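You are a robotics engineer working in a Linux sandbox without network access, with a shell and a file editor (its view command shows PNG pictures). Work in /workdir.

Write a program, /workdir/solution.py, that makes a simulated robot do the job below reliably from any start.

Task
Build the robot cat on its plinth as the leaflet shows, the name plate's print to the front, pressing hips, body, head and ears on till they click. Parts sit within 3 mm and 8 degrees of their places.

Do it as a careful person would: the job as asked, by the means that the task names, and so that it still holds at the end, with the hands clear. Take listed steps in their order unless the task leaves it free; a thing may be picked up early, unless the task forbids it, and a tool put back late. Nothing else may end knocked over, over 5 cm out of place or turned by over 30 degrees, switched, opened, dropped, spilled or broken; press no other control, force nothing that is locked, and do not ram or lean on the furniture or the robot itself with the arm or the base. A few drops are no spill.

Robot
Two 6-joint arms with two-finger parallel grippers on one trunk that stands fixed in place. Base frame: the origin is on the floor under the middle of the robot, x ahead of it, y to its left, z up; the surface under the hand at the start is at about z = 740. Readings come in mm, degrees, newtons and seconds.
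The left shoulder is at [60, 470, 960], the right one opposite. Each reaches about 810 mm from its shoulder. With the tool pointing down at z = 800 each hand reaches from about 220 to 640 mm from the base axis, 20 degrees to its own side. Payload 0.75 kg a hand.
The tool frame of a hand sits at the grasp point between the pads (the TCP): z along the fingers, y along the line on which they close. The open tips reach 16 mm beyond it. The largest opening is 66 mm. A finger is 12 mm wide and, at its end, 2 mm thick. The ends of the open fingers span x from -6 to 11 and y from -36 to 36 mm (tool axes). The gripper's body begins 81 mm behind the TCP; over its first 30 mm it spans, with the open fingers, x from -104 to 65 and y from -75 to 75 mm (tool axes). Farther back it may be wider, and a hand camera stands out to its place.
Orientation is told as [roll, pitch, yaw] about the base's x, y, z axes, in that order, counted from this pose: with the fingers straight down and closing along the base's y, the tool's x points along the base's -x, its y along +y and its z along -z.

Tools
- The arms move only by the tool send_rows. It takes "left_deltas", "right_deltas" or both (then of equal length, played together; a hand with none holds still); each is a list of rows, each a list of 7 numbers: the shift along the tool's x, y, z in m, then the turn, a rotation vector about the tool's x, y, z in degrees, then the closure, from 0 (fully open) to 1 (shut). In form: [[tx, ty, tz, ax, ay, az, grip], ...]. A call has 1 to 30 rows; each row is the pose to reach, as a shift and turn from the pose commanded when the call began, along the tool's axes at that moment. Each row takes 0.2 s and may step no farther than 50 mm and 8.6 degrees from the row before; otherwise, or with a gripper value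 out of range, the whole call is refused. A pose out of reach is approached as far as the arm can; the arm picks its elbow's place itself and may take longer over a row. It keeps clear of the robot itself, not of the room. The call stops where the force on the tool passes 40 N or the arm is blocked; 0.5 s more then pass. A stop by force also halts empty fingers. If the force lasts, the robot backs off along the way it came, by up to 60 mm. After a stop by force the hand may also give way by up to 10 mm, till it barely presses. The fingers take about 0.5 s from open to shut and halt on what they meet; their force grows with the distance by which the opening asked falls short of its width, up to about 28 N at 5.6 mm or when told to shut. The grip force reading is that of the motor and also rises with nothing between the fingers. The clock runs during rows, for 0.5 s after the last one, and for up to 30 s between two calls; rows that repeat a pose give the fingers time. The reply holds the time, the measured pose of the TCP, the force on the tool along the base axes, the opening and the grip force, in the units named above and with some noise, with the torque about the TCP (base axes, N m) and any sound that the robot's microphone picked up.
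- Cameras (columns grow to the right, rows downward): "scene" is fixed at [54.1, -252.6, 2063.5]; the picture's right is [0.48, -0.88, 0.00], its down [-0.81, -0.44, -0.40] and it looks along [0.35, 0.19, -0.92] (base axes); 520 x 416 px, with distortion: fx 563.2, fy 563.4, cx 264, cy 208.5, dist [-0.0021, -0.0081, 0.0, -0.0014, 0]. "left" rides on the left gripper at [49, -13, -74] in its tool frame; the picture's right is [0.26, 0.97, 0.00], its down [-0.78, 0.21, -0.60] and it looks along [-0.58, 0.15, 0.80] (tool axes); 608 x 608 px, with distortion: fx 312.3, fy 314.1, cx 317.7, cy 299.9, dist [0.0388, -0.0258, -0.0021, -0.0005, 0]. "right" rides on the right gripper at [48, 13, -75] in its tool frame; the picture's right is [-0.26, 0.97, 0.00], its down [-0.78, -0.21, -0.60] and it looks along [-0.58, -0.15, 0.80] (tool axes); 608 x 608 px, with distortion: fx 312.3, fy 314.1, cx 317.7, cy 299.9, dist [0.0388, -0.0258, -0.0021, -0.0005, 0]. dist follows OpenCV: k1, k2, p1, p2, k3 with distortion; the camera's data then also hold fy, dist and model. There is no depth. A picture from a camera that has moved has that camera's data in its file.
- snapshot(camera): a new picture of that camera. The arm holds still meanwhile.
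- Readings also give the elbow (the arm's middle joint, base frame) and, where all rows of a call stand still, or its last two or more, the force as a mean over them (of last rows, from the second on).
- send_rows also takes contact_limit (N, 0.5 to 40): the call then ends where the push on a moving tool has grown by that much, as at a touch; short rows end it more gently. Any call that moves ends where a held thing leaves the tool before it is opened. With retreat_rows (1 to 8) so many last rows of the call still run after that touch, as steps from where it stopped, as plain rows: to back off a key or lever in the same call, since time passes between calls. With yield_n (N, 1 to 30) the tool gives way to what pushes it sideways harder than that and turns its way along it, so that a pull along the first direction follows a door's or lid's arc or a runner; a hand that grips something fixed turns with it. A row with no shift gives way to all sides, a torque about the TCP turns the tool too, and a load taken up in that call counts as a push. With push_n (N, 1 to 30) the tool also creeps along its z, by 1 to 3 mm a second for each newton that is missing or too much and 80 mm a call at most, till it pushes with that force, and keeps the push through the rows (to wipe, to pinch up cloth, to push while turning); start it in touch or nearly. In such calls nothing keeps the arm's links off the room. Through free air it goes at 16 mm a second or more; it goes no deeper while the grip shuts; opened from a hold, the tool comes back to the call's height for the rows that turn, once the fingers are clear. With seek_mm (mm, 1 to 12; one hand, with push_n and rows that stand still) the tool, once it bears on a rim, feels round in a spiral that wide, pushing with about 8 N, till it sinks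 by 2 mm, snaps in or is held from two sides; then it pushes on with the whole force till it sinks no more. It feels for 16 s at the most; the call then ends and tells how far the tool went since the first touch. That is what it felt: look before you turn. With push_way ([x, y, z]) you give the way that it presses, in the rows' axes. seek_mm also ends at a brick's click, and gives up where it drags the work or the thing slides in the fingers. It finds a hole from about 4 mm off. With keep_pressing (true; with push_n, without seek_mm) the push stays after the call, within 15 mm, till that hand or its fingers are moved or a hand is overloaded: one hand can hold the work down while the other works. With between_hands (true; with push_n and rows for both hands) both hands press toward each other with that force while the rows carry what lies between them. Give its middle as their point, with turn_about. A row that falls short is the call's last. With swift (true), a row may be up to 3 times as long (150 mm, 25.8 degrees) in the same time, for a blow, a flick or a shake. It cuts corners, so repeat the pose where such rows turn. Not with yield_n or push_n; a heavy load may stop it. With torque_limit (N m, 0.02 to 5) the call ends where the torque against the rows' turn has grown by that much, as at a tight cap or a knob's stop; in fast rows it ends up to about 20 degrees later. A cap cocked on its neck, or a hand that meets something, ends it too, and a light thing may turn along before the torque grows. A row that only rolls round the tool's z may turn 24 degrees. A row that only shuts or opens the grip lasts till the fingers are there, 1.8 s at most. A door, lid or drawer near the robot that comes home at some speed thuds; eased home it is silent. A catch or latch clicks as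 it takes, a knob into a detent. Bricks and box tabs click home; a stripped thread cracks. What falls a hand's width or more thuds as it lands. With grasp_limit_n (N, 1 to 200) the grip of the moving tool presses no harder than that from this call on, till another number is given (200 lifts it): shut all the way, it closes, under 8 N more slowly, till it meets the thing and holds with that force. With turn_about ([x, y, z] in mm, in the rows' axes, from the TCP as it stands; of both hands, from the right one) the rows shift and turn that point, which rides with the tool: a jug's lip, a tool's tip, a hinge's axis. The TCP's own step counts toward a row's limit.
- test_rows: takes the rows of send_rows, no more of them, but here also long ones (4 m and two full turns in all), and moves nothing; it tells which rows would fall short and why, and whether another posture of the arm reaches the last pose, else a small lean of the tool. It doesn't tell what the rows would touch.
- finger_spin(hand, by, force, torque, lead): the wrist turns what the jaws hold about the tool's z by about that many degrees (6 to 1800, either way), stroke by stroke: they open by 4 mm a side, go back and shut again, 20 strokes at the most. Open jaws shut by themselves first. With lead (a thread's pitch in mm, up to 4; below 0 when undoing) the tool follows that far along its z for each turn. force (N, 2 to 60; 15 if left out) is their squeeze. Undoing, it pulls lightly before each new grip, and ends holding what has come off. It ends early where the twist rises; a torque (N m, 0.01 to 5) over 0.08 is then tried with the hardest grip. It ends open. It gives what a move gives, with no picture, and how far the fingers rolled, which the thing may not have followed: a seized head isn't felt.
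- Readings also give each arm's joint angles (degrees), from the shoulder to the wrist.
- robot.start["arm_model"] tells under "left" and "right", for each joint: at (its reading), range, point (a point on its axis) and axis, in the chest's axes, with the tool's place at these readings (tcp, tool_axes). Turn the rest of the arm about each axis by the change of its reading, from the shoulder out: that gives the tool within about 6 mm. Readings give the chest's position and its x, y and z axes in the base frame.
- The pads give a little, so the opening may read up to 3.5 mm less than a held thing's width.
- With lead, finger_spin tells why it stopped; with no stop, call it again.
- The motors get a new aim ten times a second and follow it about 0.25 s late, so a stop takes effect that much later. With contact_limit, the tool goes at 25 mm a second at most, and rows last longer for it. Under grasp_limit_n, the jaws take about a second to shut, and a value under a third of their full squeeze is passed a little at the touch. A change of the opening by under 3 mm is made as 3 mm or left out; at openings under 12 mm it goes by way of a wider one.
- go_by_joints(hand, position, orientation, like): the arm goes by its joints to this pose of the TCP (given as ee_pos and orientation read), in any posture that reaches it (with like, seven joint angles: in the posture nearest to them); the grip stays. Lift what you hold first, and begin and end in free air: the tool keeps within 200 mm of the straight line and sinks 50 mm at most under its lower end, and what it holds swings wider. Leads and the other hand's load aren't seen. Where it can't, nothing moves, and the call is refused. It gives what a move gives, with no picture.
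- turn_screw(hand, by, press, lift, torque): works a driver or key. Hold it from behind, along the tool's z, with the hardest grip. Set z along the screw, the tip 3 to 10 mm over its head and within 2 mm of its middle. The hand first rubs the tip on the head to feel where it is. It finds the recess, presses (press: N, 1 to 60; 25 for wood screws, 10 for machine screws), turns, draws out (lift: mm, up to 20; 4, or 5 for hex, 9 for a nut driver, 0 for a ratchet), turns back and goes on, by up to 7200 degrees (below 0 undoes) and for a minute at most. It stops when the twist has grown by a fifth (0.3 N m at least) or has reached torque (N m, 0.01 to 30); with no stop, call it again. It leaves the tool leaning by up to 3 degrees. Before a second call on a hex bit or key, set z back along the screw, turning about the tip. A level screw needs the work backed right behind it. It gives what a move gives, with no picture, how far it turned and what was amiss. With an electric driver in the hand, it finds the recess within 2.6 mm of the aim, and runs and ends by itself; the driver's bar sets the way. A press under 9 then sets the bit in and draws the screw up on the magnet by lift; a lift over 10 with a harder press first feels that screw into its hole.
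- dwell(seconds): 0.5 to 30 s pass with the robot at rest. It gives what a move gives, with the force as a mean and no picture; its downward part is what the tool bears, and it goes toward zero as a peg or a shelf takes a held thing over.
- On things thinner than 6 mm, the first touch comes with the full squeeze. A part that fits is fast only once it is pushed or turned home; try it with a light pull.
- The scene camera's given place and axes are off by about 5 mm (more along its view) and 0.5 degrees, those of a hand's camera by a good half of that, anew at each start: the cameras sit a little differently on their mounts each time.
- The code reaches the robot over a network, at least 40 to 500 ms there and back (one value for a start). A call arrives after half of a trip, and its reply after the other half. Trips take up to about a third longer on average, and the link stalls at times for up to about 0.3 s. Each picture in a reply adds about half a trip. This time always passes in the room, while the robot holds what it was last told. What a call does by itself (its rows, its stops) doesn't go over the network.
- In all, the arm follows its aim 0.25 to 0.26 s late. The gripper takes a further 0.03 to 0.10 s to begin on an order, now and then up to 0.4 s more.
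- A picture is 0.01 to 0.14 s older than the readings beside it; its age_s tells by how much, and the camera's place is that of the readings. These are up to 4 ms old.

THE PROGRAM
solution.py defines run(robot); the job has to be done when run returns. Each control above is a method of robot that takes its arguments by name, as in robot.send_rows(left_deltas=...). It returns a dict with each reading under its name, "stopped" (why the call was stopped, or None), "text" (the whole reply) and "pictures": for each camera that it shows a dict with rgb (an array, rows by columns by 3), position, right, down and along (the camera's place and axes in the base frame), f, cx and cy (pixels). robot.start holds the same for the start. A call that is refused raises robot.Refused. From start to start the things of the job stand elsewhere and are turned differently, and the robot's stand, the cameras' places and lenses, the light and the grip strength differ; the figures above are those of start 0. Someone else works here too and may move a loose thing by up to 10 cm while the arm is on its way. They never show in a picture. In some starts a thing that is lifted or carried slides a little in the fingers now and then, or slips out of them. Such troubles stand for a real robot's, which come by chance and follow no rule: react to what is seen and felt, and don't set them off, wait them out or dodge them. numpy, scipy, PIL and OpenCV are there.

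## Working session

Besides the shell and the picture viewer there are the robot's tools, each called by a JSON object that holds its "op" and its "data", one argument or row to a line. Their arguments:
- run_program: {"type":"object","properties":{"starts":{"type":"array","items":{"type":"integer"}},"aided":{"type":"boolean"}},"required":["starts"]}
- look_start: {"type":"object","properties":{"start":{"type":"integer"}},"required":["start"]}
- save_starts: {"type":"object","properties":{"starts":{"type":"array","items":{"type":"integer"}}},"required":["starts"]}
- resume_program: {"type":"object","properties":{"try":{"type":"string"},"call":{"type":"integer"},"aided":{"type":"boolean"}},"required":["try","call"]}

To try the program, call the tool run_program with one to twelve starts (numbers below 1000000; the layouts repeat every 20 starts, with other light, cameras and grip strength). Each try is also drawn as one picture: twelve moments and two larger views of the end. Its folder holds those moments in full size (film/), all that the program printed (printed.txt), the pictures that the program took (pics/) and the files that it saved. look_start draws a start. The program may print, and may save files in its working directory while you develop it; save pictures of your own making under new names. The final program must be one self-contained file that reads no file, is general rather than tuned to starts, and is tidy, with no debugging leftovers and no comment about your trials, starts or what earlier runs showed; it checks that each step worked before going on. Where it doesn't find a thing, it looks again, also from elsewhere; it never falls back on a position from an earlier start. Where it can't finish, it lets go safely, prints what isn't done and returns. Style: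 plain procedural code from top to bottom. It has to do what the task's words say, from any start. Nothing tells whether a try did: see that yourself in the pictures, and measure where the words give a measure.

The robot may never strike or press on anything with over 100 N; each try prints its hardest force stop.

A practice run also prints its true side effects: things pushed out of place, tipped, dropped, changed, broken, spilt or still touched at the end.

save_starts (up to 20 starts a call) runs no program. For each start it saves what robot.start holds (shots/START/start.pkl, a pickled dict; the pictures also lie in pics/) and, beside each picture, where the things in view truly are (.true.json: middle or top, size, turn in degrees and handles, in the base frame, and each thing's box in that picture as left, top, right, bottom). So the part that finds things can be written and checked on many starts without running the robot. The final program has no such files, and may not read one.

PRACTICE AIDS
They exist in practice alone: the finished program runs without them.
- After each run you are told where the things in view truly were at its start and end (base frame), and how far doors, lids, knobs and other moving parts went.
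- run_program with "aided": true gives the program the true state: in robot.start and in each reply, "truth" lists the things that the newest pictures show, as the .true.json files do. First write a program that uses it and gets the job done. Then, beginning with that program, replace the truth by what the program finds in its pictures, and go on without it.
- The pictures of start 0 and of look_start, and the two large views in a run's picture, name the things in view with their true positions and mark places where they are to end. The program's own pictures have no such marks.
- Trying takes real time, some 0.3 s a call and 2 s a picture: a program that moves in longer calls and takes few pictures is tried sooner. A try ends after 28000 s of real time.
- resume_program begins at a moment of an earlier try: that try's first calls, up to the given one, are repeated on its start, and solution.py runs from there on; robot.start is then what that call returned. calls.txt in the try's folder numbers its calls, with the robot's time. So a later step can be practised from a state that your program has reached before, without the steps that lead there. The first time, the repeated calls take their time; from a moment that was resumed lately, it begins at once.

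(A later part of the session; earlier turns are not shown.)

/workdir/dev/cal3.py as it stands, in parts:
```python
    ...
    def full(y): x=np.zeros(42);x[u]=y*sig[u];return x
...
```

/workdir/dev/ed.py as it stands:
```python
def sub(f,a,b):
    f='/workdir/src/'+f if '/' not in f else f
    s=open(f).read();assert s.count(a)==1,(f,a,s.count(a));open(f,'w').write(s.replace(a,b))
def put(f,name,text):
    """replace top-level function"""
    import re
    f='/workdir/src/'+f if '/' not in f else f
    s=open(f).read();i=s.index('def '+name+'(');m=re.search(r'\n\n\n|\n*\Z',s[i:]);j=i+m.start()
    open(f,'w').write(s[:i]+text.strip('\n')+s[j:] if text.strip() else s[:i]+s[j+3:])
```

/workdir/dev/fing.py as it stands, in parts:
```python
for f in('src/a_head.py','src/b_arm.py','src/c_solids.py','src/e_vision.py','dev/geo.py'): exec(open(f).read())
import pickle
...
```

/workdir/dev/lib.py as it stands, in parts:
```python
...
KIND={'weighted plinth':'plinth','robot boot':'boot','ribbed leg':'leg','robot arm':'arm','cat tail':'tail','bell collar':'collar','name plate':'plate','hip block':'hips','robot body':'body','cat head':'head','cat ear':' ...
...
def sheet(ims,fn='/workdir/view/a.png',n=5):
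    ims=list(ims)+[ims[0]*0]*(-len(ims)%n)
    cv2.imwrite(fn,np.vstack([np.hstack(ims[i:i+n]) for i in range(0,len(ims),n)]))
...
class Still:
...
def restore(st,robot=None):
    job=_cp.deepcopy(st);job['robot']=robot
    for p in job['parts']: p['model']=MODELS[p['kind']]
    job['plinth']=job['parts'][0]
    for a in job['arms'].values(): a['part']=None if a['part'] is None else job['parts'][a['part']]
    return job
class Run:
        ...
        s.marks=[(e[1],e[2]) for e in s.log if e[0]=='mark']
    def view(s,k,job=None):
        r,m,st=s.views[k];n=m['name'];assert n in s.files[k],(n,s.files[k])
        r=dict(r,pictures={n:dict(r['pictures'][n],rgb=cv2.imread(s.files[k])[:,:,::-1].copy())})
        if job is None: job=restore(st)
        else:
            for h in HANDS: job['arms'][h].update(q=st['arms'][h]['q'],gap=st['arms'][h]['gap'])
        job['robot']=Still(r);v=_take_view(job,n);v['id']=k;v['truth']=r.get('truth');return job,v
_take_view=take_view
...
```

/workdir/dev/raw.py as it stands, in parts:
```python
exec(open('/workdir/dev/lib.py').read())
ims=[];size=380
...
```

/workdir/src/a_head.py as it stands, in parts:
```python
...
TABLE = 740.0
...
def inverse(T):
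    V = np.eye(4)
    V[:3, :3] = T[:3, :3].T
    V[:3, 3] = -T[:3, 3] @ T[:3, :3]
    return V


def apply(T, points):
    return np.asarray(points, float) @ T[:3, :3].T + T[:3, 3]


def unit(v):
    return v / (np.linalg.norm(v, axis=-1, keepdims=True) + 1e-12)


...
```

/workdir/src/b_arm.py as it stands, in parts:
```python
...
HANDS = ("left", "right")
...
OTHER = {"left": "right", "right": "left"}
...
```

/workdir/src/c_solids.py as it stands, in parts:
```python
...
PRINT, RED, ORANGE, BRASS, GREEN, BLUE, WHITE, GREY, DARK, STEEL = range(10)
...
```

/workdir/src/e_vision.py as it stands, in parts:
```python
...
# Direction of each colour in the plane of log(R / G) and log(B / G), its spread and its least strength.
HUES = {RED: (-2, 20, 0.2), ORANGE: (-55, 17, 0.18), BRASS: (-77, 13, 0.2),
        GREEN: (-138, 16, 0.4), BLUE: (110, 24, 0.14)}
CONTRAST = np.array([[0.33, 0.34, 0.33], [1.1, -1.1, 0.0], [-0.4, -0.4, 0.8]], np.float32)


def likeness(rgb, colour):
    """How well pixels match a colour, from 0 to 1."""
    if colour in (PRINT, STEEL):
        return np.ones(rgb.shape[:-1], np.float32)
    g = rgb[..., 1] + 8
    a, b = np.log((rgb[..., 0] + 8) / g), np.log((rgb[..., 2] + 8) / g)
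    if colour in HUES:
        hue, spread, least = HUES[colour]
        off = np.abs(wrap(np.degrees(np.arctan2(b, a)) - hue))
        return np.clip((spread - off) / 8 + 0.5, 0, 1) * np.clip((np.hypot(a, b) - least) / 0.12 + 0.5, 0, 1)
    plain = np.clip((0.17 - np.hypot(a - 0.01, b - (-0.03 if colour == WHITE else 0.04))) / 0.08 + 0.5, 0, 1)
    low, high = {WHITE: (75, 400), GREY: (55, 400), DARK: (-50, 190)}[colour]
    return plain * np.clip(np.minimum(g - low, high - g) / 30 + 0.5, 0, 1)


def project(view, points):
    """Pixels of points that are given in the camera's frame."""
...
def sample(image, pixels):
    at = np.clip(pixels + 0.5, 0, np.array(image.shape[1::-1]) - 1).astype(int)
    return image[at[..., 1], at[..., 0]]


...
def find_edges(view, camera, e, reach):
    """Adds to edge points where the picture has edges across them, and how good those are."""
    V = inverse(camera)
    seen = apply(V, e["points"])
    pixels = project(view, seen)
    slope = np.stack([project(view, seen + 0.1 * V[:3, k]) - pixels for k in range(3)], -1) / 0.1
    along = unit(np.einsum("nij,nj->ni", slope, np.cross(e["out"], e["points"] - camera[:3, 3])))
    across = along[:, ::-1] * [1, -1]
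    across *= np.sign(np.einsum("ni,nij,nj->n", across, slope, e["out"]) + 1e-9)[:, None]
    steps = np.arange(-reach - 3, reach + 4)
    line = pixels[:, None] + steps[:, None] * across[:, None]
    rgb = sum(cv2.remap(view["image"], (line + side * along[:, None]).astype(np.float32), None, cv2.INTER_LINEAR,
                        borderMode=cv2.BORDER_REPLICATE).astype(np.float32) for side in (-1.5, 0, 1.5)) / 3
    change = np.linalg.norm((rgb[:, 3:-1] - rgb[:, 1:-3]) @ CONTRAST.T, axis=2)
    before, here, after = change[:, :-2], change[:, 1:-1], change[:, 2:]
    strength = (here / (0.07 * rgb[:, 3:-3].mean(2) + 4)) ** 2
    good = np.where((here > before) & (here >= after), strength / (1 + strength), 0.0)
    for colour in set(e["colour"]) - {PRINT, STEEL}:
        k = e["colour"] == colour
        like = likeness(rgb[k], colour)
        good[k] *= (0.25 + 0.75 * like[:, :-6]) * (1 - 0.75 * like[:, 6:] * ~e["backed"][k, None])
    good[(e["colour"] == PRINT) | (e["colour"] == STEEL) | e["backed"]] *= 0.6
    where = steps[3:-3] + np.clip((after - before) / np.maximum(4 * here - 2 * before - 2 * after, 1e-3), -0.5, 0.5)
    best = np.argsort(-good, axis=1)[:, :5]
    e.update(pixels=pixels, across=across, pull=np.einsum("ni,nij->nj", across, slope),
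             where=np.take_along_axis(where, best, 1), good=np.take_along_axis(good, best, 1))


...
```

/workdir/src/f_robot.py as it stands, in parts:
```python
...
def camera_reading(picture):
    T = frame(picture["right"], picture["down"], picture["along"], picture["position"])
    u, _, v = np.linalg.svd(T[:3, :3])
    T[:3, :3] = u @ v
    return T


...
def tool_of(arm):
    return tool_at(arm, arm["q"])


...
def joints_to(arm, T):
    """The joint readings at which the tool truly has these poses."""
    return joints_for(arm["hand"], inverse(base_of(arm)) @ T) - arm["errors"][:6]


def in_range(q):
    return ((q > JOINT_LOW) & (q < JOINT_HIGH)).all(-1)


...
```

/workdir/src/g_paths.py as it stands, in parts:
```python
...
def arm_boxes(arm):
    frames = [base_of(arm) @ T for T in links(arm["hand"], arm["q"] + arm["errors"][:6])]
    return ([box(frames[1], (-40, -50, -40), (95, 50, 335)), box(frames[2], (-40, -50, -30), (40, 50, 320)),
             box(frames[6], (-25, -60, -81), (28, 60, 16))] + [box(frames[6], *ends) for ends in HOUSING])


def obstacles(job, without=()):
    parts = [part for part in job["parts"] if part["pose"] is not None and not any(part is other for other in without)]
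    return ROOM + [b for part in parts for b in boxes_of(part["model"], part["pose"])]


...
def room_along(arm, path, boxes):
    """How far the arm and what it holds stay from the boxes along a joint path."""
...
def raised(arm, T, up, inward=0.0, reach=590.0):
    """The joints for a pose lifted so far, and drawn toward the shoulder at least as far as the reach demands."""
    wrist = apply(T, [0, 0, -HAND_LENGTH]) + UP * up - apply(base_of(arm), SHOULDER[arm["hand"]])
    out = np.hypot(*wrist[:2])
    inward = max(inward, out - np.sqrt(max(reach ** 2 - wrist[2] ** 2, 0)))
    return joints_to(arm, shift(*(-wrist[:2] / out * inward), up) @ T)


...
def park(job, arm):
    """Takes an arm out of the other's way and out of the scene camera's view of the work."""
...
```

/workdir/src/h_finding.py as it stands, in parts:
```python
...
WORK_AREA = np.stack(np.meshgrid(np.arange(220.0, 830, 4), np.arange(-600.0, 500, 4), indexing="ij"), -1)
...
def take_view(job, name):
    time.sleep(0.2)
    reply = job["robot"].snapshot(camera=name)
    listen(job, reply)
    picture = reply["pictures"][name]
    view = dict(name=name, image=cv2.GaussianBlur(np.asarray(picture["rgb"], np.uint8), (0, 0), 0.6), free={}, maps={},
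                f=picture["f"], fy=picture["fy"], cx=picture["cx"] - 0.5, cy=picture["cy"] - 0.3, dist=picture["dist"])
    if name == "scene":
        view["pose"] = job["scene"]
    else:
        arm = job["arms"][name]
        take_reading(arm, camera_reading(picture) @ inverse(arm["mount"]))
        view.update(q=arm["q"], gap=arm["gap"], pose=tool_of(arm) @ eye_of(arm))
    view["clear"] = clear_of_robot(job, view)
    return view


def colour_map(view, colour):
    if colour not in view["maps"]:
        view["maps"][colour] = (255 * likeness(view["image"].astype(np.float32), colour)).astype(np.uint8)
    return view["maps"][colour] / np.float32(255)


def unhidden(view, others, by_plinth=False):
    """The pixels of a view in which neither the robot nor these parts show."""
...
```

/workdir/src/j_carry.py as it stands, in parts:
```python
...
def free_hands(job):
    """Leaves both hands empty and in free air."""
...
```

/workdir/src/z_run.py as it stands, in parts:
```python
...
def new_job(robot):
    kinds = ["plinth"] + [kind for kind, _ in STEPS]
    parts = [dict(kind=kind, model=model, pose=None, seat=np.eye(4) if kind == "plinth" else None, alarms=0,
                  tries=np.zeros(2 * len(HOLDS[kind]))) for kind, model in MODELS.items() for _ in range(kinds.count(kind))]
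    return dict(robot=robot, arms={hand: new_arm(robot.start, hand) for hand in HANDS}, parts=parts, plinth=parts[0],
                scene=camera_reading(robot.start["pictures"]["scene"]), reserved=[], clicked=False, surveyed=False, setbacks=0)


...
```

View /workdir/view/a.png

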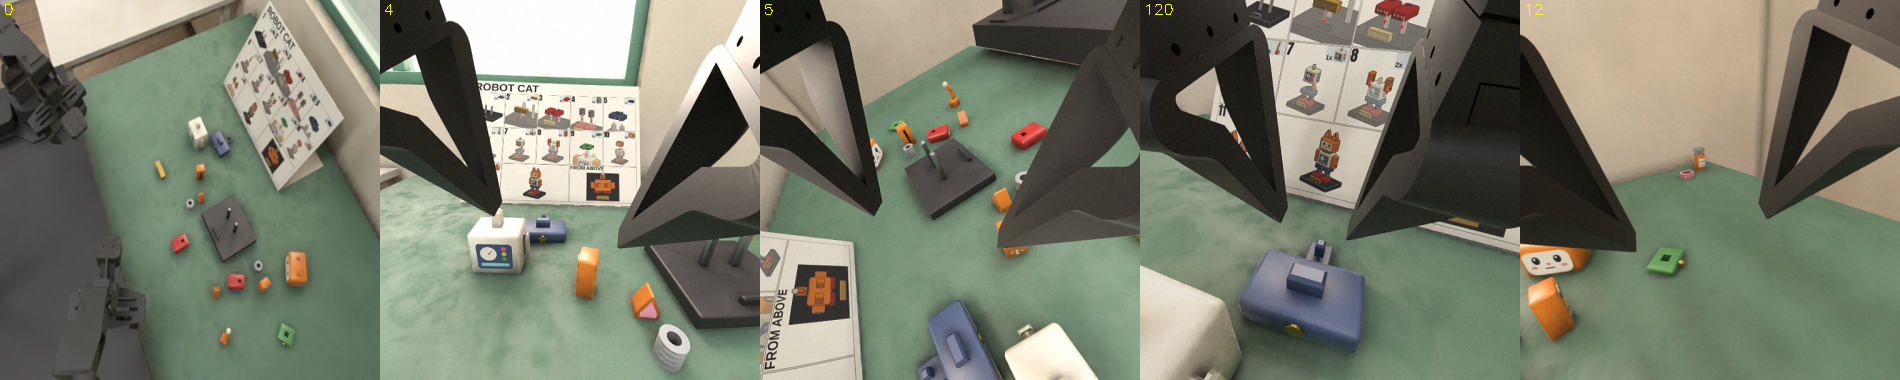

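```bash
cd /workdir && ls shots | tr '\n' ' '; cat > dev/col.py <<'E'
exec(open('/workdir/dev/lib.py').read())
def ab(rgb):
    rgb=rgb.astype(float);g=rgb[...,1]+8;return np.stack([np.log((rgb[...,0]+8)/g),np.log((rgb[...,2]+8)/g),g],-1)
out=[]
for d in sorted(glob.glob('runs/0[01][0-9]_start*')):
    try:
        R=Run(os.path.basename(d));st=[s for m,s in R.marks if m['tag']=='stock'][0]
    except Exception as e: continue
    try:
        job=restore(st);acc={}
        for k in range(15):
            _,v=R.view(k,job);A=acc.setdefault(v['name'],{})
            P=[p for p in job['parts'] if p['pose'] is not None]
            g=np.dstack([WORK_AREA,np.full(WORK_AREA.shape[:2],TABLE)])[8:-25:2,25:-25:2].reshape(-1,3);s=apply(inverse(v['pose']),g);px=project(v,s)
            ok=sample(unhidden(v,P,True),px)&(s[:,2]>30);A.setdefault('table',[]).append(ab(sample(v['image'],px[ok])))
            for p in P:
                m=p['model'];dots=apply(p['pose'],m['dots']);f=unit(m['facing'])@p['pose'][:3,:3].T
                s=apply(inverse(v['pose']),dots);px=project(v,s)
                ok=sample(unhidden(v,[o for o in P if o is not p],True),px)&(s[:,2]>30)&((f*unit(v['pose'][:3,3]-dots)).sum(1)>0.4)
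                A.setdefault(m['paint'],[]).append(ab(sample(v['image'],px[ok])))
        for n,A in acc.items(): out.append((d,n,{k:np.vstack(x) for k,x in A.items()}))
    except Exception as e: print(d,repr(e))
pickle.dump(out,open('/tmp/col.pkl','wb'));print(len(out))
E
python dev/col.py; cat > /tmp/b.py <<'E'
exec(open('/workdir/dev/lib.py').read())
out=pickle.load(open('/tmp/col.pkl','rb'))
T=np.array([np.median(o[2]['table'],0) for o in out])
print('table',T.mean(0),T.std(0),T.min(0),T.max(0))
for c,n in zip(range(1,9),'RED ORANGE BRASS GREEN BLUE WHITE GREY DARK'.split()):
    k=[i for i,o in enumerate(out) if len(o[2].get(c,[]))>30]
    X=np.array([np.median(out[i][2][c],0) for i in k]);D=X-T[k]+T.mean(0)
    print(n,X.mean(0),X.std(0),'balanced',D.std(0)[:2],'hue',np.array([np.degrees(np.arctan2(Y[:,1],Y[:,0])).std() for Y in (X,D)]),np.quantile(np.degrees(np.arctan2(X[:,1],X[:,0])),[0,.5,1]),np.quantile(np.degrees(np.arctan2(D[:,1],D[:,0])),[0,.5,1]))
E
python /tmp/b.py
```

```text
0 1 10 11 12 13 14 15 16 17 18 19 2 3 4 5 6 7 8 9 57
table [ -0.23  -0.14 131.82] [ 0.03  0.03 14.65] [ -0.28  -0.19 107.  ] [ -0.11  -0.08 166.  ]
RED [ 0.86 -0.04 75.91] [0.07 0.03 9.03] balanced [0.08 0.01] hue [1.95 0.67] [-7.02 -2.89  2.51] [-4.81 -2.8  -1.54]
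ORANGE [  0.45  -0.68 106.27] [ 0.03  0.06 12.65] balanced [0.02 0.05] hue [1.7  1.45] [-59.08 -56.23 -51.38] [-60.57 -56.12 -53.12]
BRASS [  0.15  -0.56 164.47] [ 0.03  0.07 33.02] balanced [0.03 0.06] hue [2.45 2.85] [-78.71 -74.39 -64.8 ] [-87.54 -74.44 -69.42]
GREEN [ -0.42  -0.42 144.81] [ 0.03  0.03 16.77] balanced [0.01 0.02] hue [3.6  1.15] [-144.   -135.2  -124.88] [-137.87 -134.84 -132.86]
BLUE [-0.14  0.24 89.8 ] [ 0.04  0.05 11.77] balanced [0.01 0.03] hue [4.89 3.89] [100.9  120.06 130.89] [116.37 119.6  135.48]
WHITE [  0.01  -0.09 181.34] [ 0.03  0.04 32.62] balanced [0.02 0.03] hue [22.88 14.2 ] [-165.42  -82.03  -54.01] [-140.82  -79.97  -58.79]
GREY [ -0.03  -0.01 128.  ] [ 0.03  0.03 24.35] balanced [0.01 0.01] hue [139.91 108.78] [-174.98  -90.    180.  ] [-179.93 -154.97  179.48]
DARK [ 0.01  0.02 74.07] [ 0.03  0.03 12.46] balanced [0.02 0.01] hue [74.55 59.16] [-138.34   46.58  180.  ] [-114.94   52.58  163.05]
```

```bash
cd /workdir && cat > /tmp/b.py <<'E'
exec(open('/workdir/dev/lib.py').read())
out=pickle.load(open('/tmp/col.pkl','rb'))
T=np.array([np.median(o[2]['table'],0) for o in out]);T0=np.array([-.23,-.14,0])
def rgb(X): return np.stack([np.exp(X[:,0])*X[:,2]-8,X[:,2]-8,np.exp(X[:,1])*X[:,2]-8],-1)
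im=np.zeros((600,1000,3),np.uint8)
for c,n,col in zip(list(range(1,9))+['table'],'RED ORANGE BRASS GREEN BLUE WHITE GREY DARK table'.split(),[(0,0,255),(0,128,255),(0,255,255),(0,255,0),(255,80,0),(255,255,255),(160,160,160),(255,0,255),(90,130,0)]):
    k=[i for i,o in enumerate(out) if len(o[2].get(c,[]))>30]
    B=[out[i][2][c]-(T[i]-T0)*[1,1,0] for i in k];A=np.vstack(B)
    print(n,'hue',np.quantile(np.degrees(np.arctan2(A[:,1],A[:,0])),[.05,.15,.5,.85,.95]),'str',np.quantile(np.hypot(A[:,0],A[:,1]),[.05,.15,.5,.85,.95]),'a',np.quantile(A[:,0],[.1,.5,.9]),'b',np.quantile(A[:,1],[.1,.5,.9]),'g',np.quantile(A[:,2],[.05,.5,.95]))
    if c!='table': print('   like raw',np.quantile([likeness(rgb(out[i][2][c]),c).mean() for i in k],[0,.1,.5]),'bal',np.quantile([likeness(rgb(b),c).mean() for b in B],[0,.1,.5]),'table',max(likeness(rgb(o[2]['table']-(t-T0)*[1,1,0]),c).mean() for o,t in zip(out,T)))
E
python /tmp/b.py
```

```text
RED hue [-15.18  -8.6   -3.1   -0.79   0.74] str [0.47 0.68 0.88 1.02 1.06] a [0.61 0.88 1.03] b [-0.14 -0.05 -0.  ] g [ 35.  73. 110.]
   like raw [0.92 0.96 0.98] bal [0.93 0.95 0.98] table 0.0
ORANGE hue [-67.6  -61.07 -58.02 -53.92 -49.7 ] str [0.32 0.53 0.84 0.98 1.03] a [0.23 0.45 0.51] b [-0.86 -0.7  -0.36] g [ 62. 103. 163.]
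   like raw [0.9  0.93 0.96] bal [0.88 0.92 0.96] table 0.0
BRASS hue [-89.17 -81.08 -75.52 -72.73 -70.41] str [0.34 0.43 0.59 0.69 0.74] a [0.05 0.15 0.18] b [-0.69 -0.57 -0.39] g [ 73. 164. 214.]
   like raw [0.57 0.92 0.98] bal [0.69 0.89 0.98] table 0.0
GREEN hue [-140.54 -138.09 -135.33 -133.21 -130.25] str [0.45 0.52 0.6  0.65 0.68] a [-0.47 -0.43 -0.34] b [-0.48 -0.43 -0.34] g [ 77. 144. 184.]
   like raw [0.69 0.91 0.96] bal [0.78 0.9  0.96] table 0.0005833512532919889
BLUE hue [111.36 114.94 119.54 131.96 146.82] str [0.17 0.23 0.3  0.35 0.39] a [-0.23 -0.15 -0.1 ] b [0.14 0.25 0.31] g [ 48.  87. 139.]
   like raw [0.29 0.67 0.85] bal [0.34 0.67 0.86] table 0.0
WHITE hue [-126.79 -105.81  -84.67  -68.39  -55.12] str [0.03 0.06 0.1  0.15 0.18] a [-0.05  0.01  0.03] b [-0.16 -0.1  -0.04] g [ 83.05 165.   250.  ]
   like raw [0.59 0.86 0.98] bal [0.79 0.87 0.98] table 0.033993209937931305
GREY hue [-174.37 -164.88 -134.28  157.09  173.21] str [0.01 0.02 0.05 0.09 0.13] a [-0.08 -0.04 -0.01] b [-0.07 -0.01  0.01] g [ 74. 118. 198.]
   like raw [0.75 0.91 0.97] bal [0.84 0.89 0.97] table 0.004625111502206419
DARK hue [-158.98 -122.21   44.89  116.91  149.  ] str [0.01 0.02 0.03 0.07 0.11] a [-0.06  0.    0.03] b [-0.03  0.01  0.05] g [ 38.  69. 111.]
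   like raw [0.72 0.93 0.97] bal [0.92 0.94 0.97] table 0.0037454666231266057
table hue [-153.87 -151.52 -148.64 -145.39 -143.06] str [0.23 0.25 0.27 0.29 0.3 ] a [-0.25 -0.23 -0.21] b [-0.16 -0.14 -0.12] g [103. 131. 166.]
```

```bash
cd /workdir && for d in runs/011* runs/010* runs/009*; do echo "== $d $(grep -E "SETBACK" $d/out.txt | sed 's/== MARK SETBACK//; s/call.*//' | tr '\n' ';' | cut -c1-260)"; done; cat runs/012_start50/printed.txt; grep -h "   !" runs/011*/out.txt runs/012*/out.txt | sed 's/^ *[0-9.]* *//; s/[0-9.-]\+/N/g' | cut -c1-150 | sort | uniq -c | sort -rn | head -20
```

```text
== runs/011_start12   97.8  the ear has been moved ; 636.2  the left arm was stopped: stopped in row 6 (left hand): the force on the tool passed its limit at 40 N (the readings are from after the stop); the commanded pose is now the measured one ; 649.0  the arm is not where it w
== runs/011_start21  354.8  the leg is not where it was ; 494.1  the hips cannot be grasped where it lies ; 534.3  the hips cannot be grasped where it lies ; 575.2  the hips cannot be grasped where it lies ; 616.6  the hips cannot be grasped where it lies ; 656.9  the hips cannot
== runs/011_start38 
== runs/011_start4  397.1  the hips is not where it was ;
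== runs/011_start40 
== runs/011_start43 
== runs/011_start45 
== runs/011_start46  209.7  the plinth is not where it was ; 715.3  the arm does not sit in its place ; 926.0  the ear has slid in the fingers ;
== runs/011_start48 
== runs/011_start7  167.9  the plinth is not where it was ; 250.8  the plinth cannot be grasped ; 294.5  the plinth cannot be grasped ; 339.4  the plinth cannot be grasped ; 378.9  the plinth cannot be grasped ; 419.1  the plinth cannot be grasped ; 465.3  the plinth cannot be g
== runs/010_start12 
== runs/010_start21 
== runs/010_start22 
== runs/010_start38 
== runs/010_start4 
== runs/010_start7 
== runs/009_start16 
== runs/009_start4 
== runs/009_start9 
Setback: the plate has been moved
Setback: the arm has slipped out of the fingers
The cat is built.
    458 ! send_rows None ['stops so far: N, the hardest at N N']
     48 ! send_rows None ['heard: snap']
      9 ! send_rows None ['heard: snap', 'stops so far: N, the hardest at N N']
      9 ! go_by_joints None ['stops so far: N, the hardest at N N']
      5 ! send_rows stopped in row N (right hand): the force on the tool passed its limit at N N (the readings are from after the stop); the commanded pose is
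      3 ! send_rows None ['heard: thud']
      2 ! send_rows stopped in row N (left hand): the force on the tool passed its limit at N N (the readings are from after the stop); the commanded pose is 
      1 ! send_rows stopped in row N (right hand): the held thing left the tool; the commanded pose is now the measured one []
```

```bash
cd /workdir && grep -l "left the tool" runs/*/out.txt; grep -B12 -A8 "left the tool" runs/012_start49/out.txt | cut -c1-220; grep -A14 "DROP head" runs/012_start53/out.txt | cut -c1-200
```

```text
runs/008_start4/out.txt
runs/012_start49/out.txt
 390.8 == MARK hover boot call 203 pic 62 cpu 23
 390.8 held boot [ 0.1   0.08  0.02 -0.22  0.22 -0.06] [  1.  182.   51.3]  pic 62
 390.8 stack [-0.02 -0.54 -0.33  0.11  0.03 -0.05] 0.9 273.0 pic 62
 396.4 above [ 0.13 -0.09  0.7  -0.23 -0.14  0.14]
 396.4 DROP boot 2 5 [397.27 -25.04 823.39]
 401.1 tried [  3.5   -2.97 -10.37  -0.12  -0.24  -0.59]
 402.8 held boot [ -17.69    0.27  -16.21   -1.12 -105.44    0.6 ] [ 0.39 54.    7.8 ] SLID pic 63
 402.8 == MARK SETBACK the boot is not seen in the fingers call 213 pic 64 cpu 24
 408.9    ! send_rows stopped in row 11 (right hand): the force on the tool passed its limit at 43 N (the readings are from after the stop); the commanded pose is now the measured one []
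 410.0 == MARK SETBACK the right arm was stopped short call 216 pic 64 cpu 25
 413.5    ! send_rows stopped in row 4 (right hand): the force on the tool passed its limit at 43 N (the readings are from after the stop); the commanded pose is now the measured one []
 414.6 == MARK SETBACK the right arm was stopped short call 219 pic 64 cpu 25
 418.5    ! send_rows stopped in row 3 (right hand): the held thing left the tool; the commanded pose is now the measured one []
 419.6 == MARK SETBACK the right arm was stopped short call 222 pic 64 cpu 26
 420.9 cpu 25.730997658
1162.8 DROP head 15 17 [396.84   2.43 945.99]
1171.3 == MARK hover head call 570 pic 171 cpu 67
1171.3 held head [ 6.9  -0.1  10.95  1.04 -1.41  0.51] [  0.33 341.    51.4 ] SLID pic 171
1171.3 == MARK SETBACK the head is not seen in the fingers call 571 pic 172 cpu 67
1174.4 == MARK SETBACK the right arm finds no free way call 572 pic 172 cpu 68
1176.4 == MARK SETBACK the right arm finds no free way call 573 pic 172 cpu 69
1178.5 == MARK SETBACK the right arm finds no free way call 574 pic 172 cpu 70
1180.5 cpu 70.800063119
```

```bash
cd /workdir && ls runs/012_start7/film; cat > /tmp/a.py <<'E'
exec(open('/workdir/dev/lib.py').read())
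def best(name,k0,k1,kind,idx=None):
    R=Run(name);o=[]
    for k in range(k0,min(k1,len(R.files))):
        job,v=R.view(k)
        for t in v['truth'] or []:
            if KIND.get(t['name'])==kind and (idx is None or np.linalg.norm(np.array(t['centre'][:2])-idx)<40):
                s=apply(inverse(v['pose']),t['centre']);p=project(v,s)
                if sample(v['clear'],p) and v['name']!='scene': o.append((np.linalg.norm(s),k,p,v,t))
    o.sort(key=lambda x:x[0]);ims=[]
    for d,k,p,v,t in o[:2]:
        h=312*75/d;s=320/2/h;im=cv2.warpAffine(v['image'][:,:,::-1].copy(),np.array([[s,0,160-p[0]*s],[0,s,160-p[1]*s]]),(320,320))[::-1,::-1].copy();cv2.putText(im,name[9:]+' '+str(k),(3,14),0,0.5,(0,255,255),1);ims.append(im)
    print(name,{k:t[k] for k in t if k!='box'});return ims
ims=best('012_start7',108,160,'arm',[400,-60])+best('012_start51',97,150,'tail')+best('012_start56',71,110,'hips')+best('012_start21',99,115,'body')+best('012_start54',82,110,'boot',[390,20])+best('012_start53',171,173,'head')+best('012_start49',63,65,'boot',[390,-20])
sheet(ims,n=6)
E
python /tmp/a.py
```

```text
00_0s.png
01_48s.png
02_95s.png
03_143s.png
04_201s.png
05_281s.png
06_368s.png
07_442s.png
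08_511s.png
09_577s.png
10_688s.png
11_785s.png
012_start7 {'name': 'robot arm', 'centre': [413.0, -63.0, 790.0], 'size': [22.0, 28.0, 56.0], 'yaw': -90.0, 'tilt': 0, 'foot_top_z': [762.0, 818.0]}
012_start51 {'name': 'cat tail', 'centre': [590.0, -384.0, 749.0], 'size': [22.0, 29.0, 69.0], 'yaw': 152.0, 'tilt': 97, 'foot_top_z': [734.0, 764.0]}
012_start56 {'name': 'hip block', 'centre': [657.0, -39.0, 777.0], 'size': [78.0, 74.0, 36.0], 'yaw': -91.0, 'tilt': 90, 'foot_top_z': [740.0, 814.0]}
012_start21 {'name': 'robot body', 'centre': [336.0, 171.0, 828.0], 'size': [82.0, 48.0, 86.0], 'yaw': -66.0, 'tilt': 90, 'foot_top_z': [787.0, 869.0]}
012_start54 {'name': 'robot boot', 'centre': [386.0, 25.0, 773.0], 'size': [36.0, 52.0, 22.0], 'yaw': 92.0, 'tilt': 180, 'foot_top_z': [762.0, 784.0]}
012_start53 {'name': 'cat head', 'centre': [392.0, -5.0, 945.0], 'size': [76.0, 52.0, 63.0], 'yaw': -92.0, 'tilt': 2, 'foot_top_z': [912.0, 977.0]}
012_start49 {'name': 'robot boot', 'centre': [384.0, -32.0, 787.0], 'size': [36.0, 52.0, 22.0], 'yaw': -90.0, 'tilt': 8, 'foot_top_z': [773.0, 801.0]}
```

View /workdir/view/a.png

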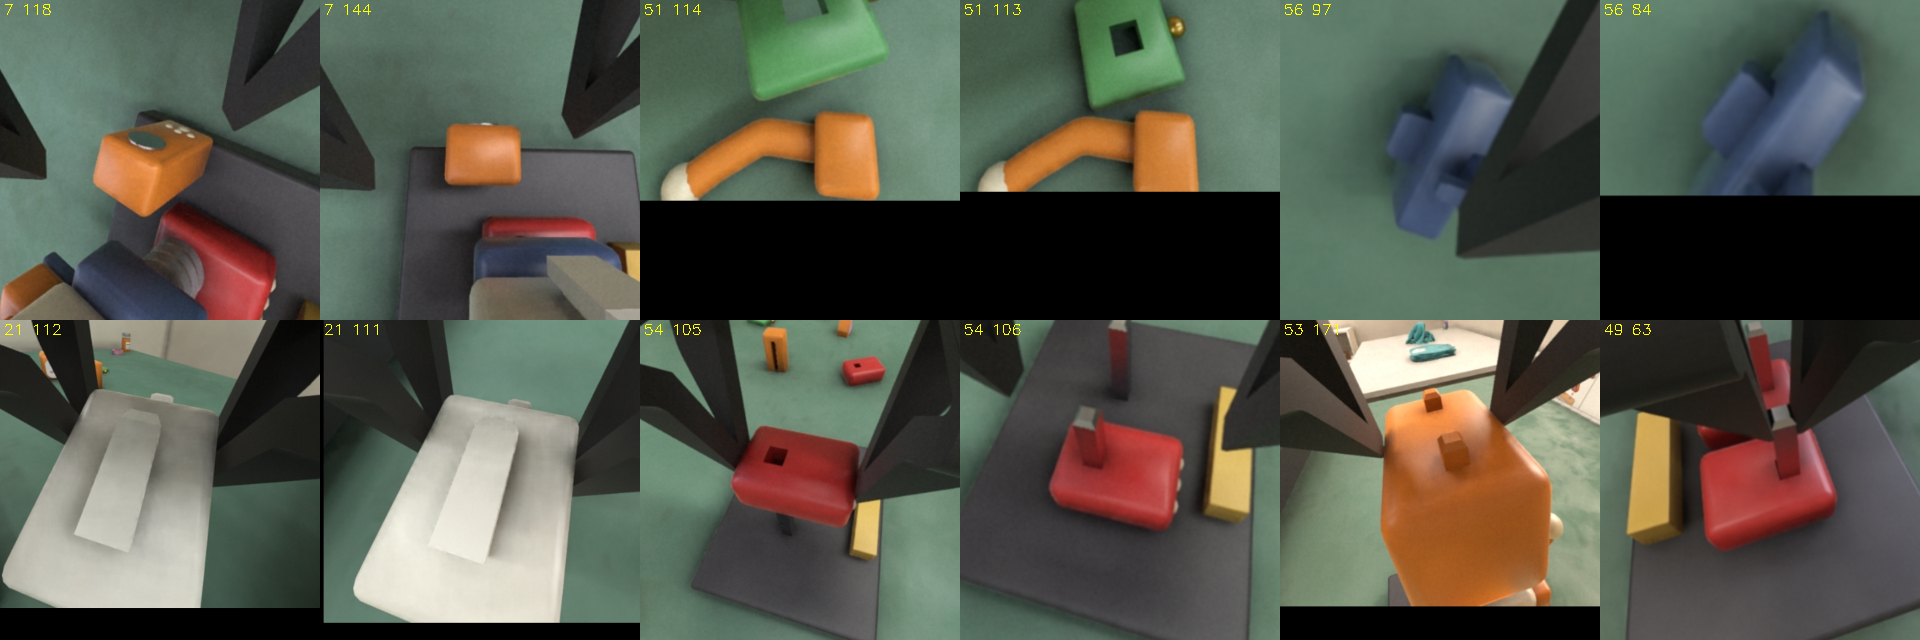

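```bash
cd /workdir && grep -A12 "TAKE body" runs/012_start21/out.txt | tail -14 | cut -c1-160; cat > /tmp/a.py <<'E'
exec(open('/workdir/dev/lib.py').read())
_travel=travel
def travel(job,arm,goal,margin=22.):
    boxes = obstacles(job, [arm["part"]]) + arm_boxes(job["arms"][OTHER[arm["hand"]]])
    print('travel',tool_of(arm)[:3,3],arm['q'],'->',goal[:3,3],joints_to(arm,goal),'room',room_along(arm,[arm['q'],joints_to(arm,goal)],boxes))
    for q,T in ((arm['q'],tool_of(arm)),(joints_to(arm,goal),goal)):
        print([(up,inw,bool(in_range(raised(arm,T,up,inw))),round(room_along(arm,np.linspace(q,raised(arm,T,up,inw),6),boxes).min())) for up in (25,60,110,240) for inw in (0,80)])
    raise RuntimeError
def follow(job,arm,path,push=None): print('follow',len(path),path[-1]);arm['q']=path[-1]
for n in ('012_start21','012_start53'):
    R=Run(n)
    for m,st in [x for x in R.marks if 'SETBACK' in x[0]['tag']][-3:-1]:
        print(n,m);job=restore(st)
        try:
            free_hands(job)
            for a in job['arms'].values(): park(job,a)
        except RuntimeError as e: pass
E
python /tmp/a.py
```

```text
 595.2   confirm arm [ 0.53 -0.07  0.    0.    0.   -0.21] [  0.95 289.     0.81]
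--
 595.2 TAKE body left 48.0 [10, 22] 14.1 False
 622.4 lying body [0.47 0.21 0.39] 0.9 310.0 pic 110
 625.6 at grasp [ 0.31  0.5  -0.3   0.08 -0.05  0.04]
 627.0 shut [ 0.41  0.5  -0.8   0.08 -0.04  0.04] gap 47.1 of 48.0
 628.6 held body [ 0.11  0.41 -0.16 -0.24 -0.2   0.54] [  0.87 398.    47.1 ]  pic 111
 635.9 held body [ 0.02  0.06  0.03 -0.13 -0.02  0.01] [  0.91 398.    47.1 ]  pic 112
 639.0 set down [-0.31 -0.92  2.09 -0.23 -0.14 -0.09]
 643.5 lying body [-1.04  2.74 -1.14] 0.18 221.0 pic 113
 643.5 == MARK SETBACK the body is not where it was call 401 pic 114 cpu 49
 646.0 == MARK SETBACK the left arm finds no free way call 403 pic 114 cpu 50
 647.0 == MARK SETBACK the left arm finds no free way call 404 pic 114 cpu 50
 647.0 cpu 49.964592126
012_start21 {'tag': 'SETBACK the body is not where it was', 'call': 401, 't': 643.5}
follow 3 [69.29 58.81 26.14 -0.76 76.35 10.43]
travel [ 292.95 -145.53  902.03] [69.29 58.81 26.14 -0.76 76.35 10.43] -> [ 170.  220. 1020.] [ 64.92 -15.66 114.21   2.59  84.15  -0.8 ] room [-5.62 40.  ]
[(25, 0, True, -14), (25, 80, True, -13), (60, 0, True, -13), (60, 80, True, -13), (110, 0, True, -13), (110, 80, True, -12), (240, 0, True, -14), (240, 80, True, -14)]
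[(25, 0, True, 40), (25, 80, True, 40), (60, 0, True, 40), (60, 80, True, 40), (110, 0, True, 40), (110, 80, True, 40), (240, 0, False, 40), (240, 80, False, 40)]
012_start21 {'tag': 'SETBACK the left arm finds no free way', 'call': 403, 't': 646.0}
travel [ 292.7  -146.23  901.79] [69.34 58.78 26.27 -0.79 76.07 10.35] -> [ 170.  220. 1020.] [ 64.92 -15.66 114.21   2.59  84.15  -0.8 ] room [-5.21 40.  ]
[(25, 0, True, -14), (25, 80, True, -13), (60, 0, True, -14), (60, 80, True, -13), (110, 0, True, -14), (110, 80, True, -13), (240, 0, True, -14), (240, 80, True, -14)]
[(25, 0, True, 40), (25, 80, True, 40), (60, 0, True, 40), (60, 80, True, 40), (110, 0, True, 40), (110, 80, True, 40), (240, 0, False, 40), (240, 80, False, 40)]
012_start53 {'tag': 'SETBACK the right arm finds no free way', 'call': 572, 't': 1174.4}
follow 1 [ 47.99  30.53  62.48  19.67  68.33 -45.67]
travel [ 397.43    0.67 1001.68] [ 47.99  30.53  62.48  19.67  68.33 -45.67] -> [281.33 133.21 819.88] [ 62.49  61.17  41.01  25.77  66.29 -65.29] room [38.82 19.84]
[(25, 0, True, 39), (25, 80, True, 39), (60, 0, True, 39), (60, 80, True, 39), (110, 0, True, 39), (110, 80, True, 39), (240, 0, True, 39), (240, 80, True, 39)]
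[(25, 0, True, 20), (25, 80, True, -10), (60, 0, True, 13), (60, 80, True, -1), (110, 0, True, -1), (110, 80, True, 0), (240, 0, True, -23), (240, 80, True, -19)]
012_start53 {'tag': 'SETBACK the right arm finds no free way', 'call': 573, 't': 1176.4}
follow 1 [ 47.98  30.66  60.09  19.31  70.53 -45.02]
travel [ 397.92    0.91 1012.91] [ 47.98  30.66  60.09  19.31  70.53 -45.02] -> [281.33 133.21 819.88] [ 62.49  61.17  41.01  25.77  66.29 -65.29] room [40.   19.84]
[(25, 0, True, 40), (25, 80, True, 40), (60, 0, True, 40), (60, 80, True, 40), (110, 0, True, 40), (110, 80, True, 40), (240, 0, True, 40), (240, 80, True, 40)]
[(25, 0, True, 20), (25, 80, True, -10), (60, 0, True, 13), (60, 80, True, -1), (110, 0, True, -1), (110, 80, True, 0), (240, 0, True, -23), (240, 80, True, -19)]
```

```bash
cd /workdir && cp -r src src_bak2 && cat > /tmp/e.py <<'E'
exec(open('/workdir/dev/ed.py').read())
# colours
sub('e_vision.py','''HUES = {RED: (-2, 20, 0.2), ORANGE: (-55, 17, 0.18), BRASS: (-77, 13, 0.2),
        GREEN: (-138, 16, 0.4), BLUE: (110, 24, 0.14)}
''','''HUES = {RED: (-3, 20, 0.2), ORANGE: (-55, 16, 0.18), BRASS: (-79, 14, 0.2), GREEN: (-135, 14, 0.4), BLUE: (128, 28, 0.12)}
# Place of each plain colour in that plane, and the span of its brightness.
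PLAINS = {WHITE: (0.0, -0.07, 75, 400), GREY: (-0.02, 0.01, 55, 400), DARK: (0.0, 0.03, -50, 190)}
TABLE_TINT = np.exp([-0.23, 0.0, -0.14])
''')
sub('e_vision.py','''    plain = np.clip((0.17 - np.hypot(a - 0.01, b - (-0.03 if colour == WHITE else 0.04))) / 0.08 + 0.5, 0, 1)
    low, high = {WHITE: (75, 400), GREY: (55, 400), DARK: (-50, 190)}[colour]
''','''    red, blue, low, high = PLAINS[colour]
    plain = np.clip((0.15 - np.hypot(a - red, b - blue)) / 0.08 + 0.5, 0, 1)
''')
sub('e_vision.py','def likeness(','''def white_balance(picture):
    """The gains that undo the colour cast of a camera, judged by the green of the table."""
    rgb = np.reshape(picture["rgb"], (-1, 3)) + 8.0
    tint = rgb / rgb[:, 1:2]
    green = (tint[:, 0] < 0.97) & (tint[:, 0] * tint[:, 2] < 0.85) & (rgb[:, 1] > 70)
    return TABLE_TINT / np.median(tint[green], 0) if green.mean() > 0.1 else np.ones(3)


def likeness(''')
sub('h_finding.py','''    view = dict(name=name, image=cv2.GaussianBlur(np.asarray(picture["rgb"], np.uint8), (0, 0), 0.6), free={}, maps={},
                f=picture["f"], fy=picture["fy"], cx=picture["cx"] - 0.5, cy=picture["cy"] - 0.3, dist=picture["dist"])
''','''    view = dict(name=name, image=cv2.GaussianBlur(np.asarray(picture["rgb"], np.uint8), (0, 0), 0.6), free={}, maps={},
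                f=picture["f"], fy=picture["fy"], cx=picture["cx"] - 0.5, cy=picture["cy"] - 0.3, dist=picture["dist"],
                gains=job["gains"][name].astype(np.float32))
''')
sub('e_vision.py','''def likeness(rgb, colour):''','''def likeness(view, rgb, colour):''')
sub('e_vision.py','''    g = rgb[..., 1] + 8
    a, b = np.log((rgb[..., 0] + 8) / g), np.log((rgb[..., 2] + 8) / g)
''','''    g = rgb[..., 1] + 8
    a, b = (np.log((rgb[..., k] + 8) * view["gains"][k] / g) for k in (0, 2))
''')
sub('e_vision.py','likeness(rgb[k], colour)','likeness(view, rgb[k], colour)')
sub('h_finding.py','likeness(view["image"]','likeness(view, view["image"]')
sub('z_run.py','''scene=camera_reading(robot.start["pictures"]["scene"]), reserved''','''gains={name: white_balance(picture) for name, picture in robot.start["pictures"].items()},
                scene=camera_reading(robot.start["pictures"]["scene"]), reserved''')
sub('/workdir/dev/lib.py',"        job['robot']=Still(r)","        if 'gains' not in job: job['gains']=s.gains()\n        job['robot']=Still(r)")
sub('/workdir/dev/lib.py',"    def view(s,k","    def gains(s):\n        if not hasattr(s,'g'): s.g={n:white_balance(dict(rgb=cv2.imread(s.dir+'/pics/000_%s.png'%n)[:,:,::-1])) for n in ('scene',)+HANDS}\n        return s.g\n    def view(s,k")
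E
python /tmp/e.py; cat > /tmp/b.py <<'E'
exec(open('/workdir/dev/lib.py').read())
out=pickle.load(open('/tmp/col.pkl','rb'));D={}
for d,n,A in out:
    rgb=cv2.imread(d+'/pics/000_%s.png'%n)[:,:,::-1];t=(rgb+8.)/(rgb[...,1:2]+8.)
    g=white_balance(dict(rgb=rgb));D.setdefault(n,[]).append(np.r_[np.median(A['table'],0)[:2]+np.log(g[[0,2]]),((t[...,0]<.97)&(t[...,0]*t[...,2]<.85)&(rgb[...,1]>62)).mean()])
for n,x in D.items(): print(n,np.mean(x,0)*100,np.std(x,0)*100,np.min(x,0)*100,np.max(x,0)*100)
E
python /tmp/b.py
```

```text
scene [-22.87 -13.71  47.73] [0.13 0.4  6.17] [-23.13 -14.23  34.4 ] [-22.58 -12.53  59.94]
left [-23.67 -15.82  47.55] [0.72 1.14 7.12] [-25.39 -18.7   17.99] [-22.55 -14.46  51.83]
right [-22.12 -13.02  52.57] [0.66 0.84 2.44] [-23.   -14.96  46.22] [-20.44 -10.67  56.41]
```

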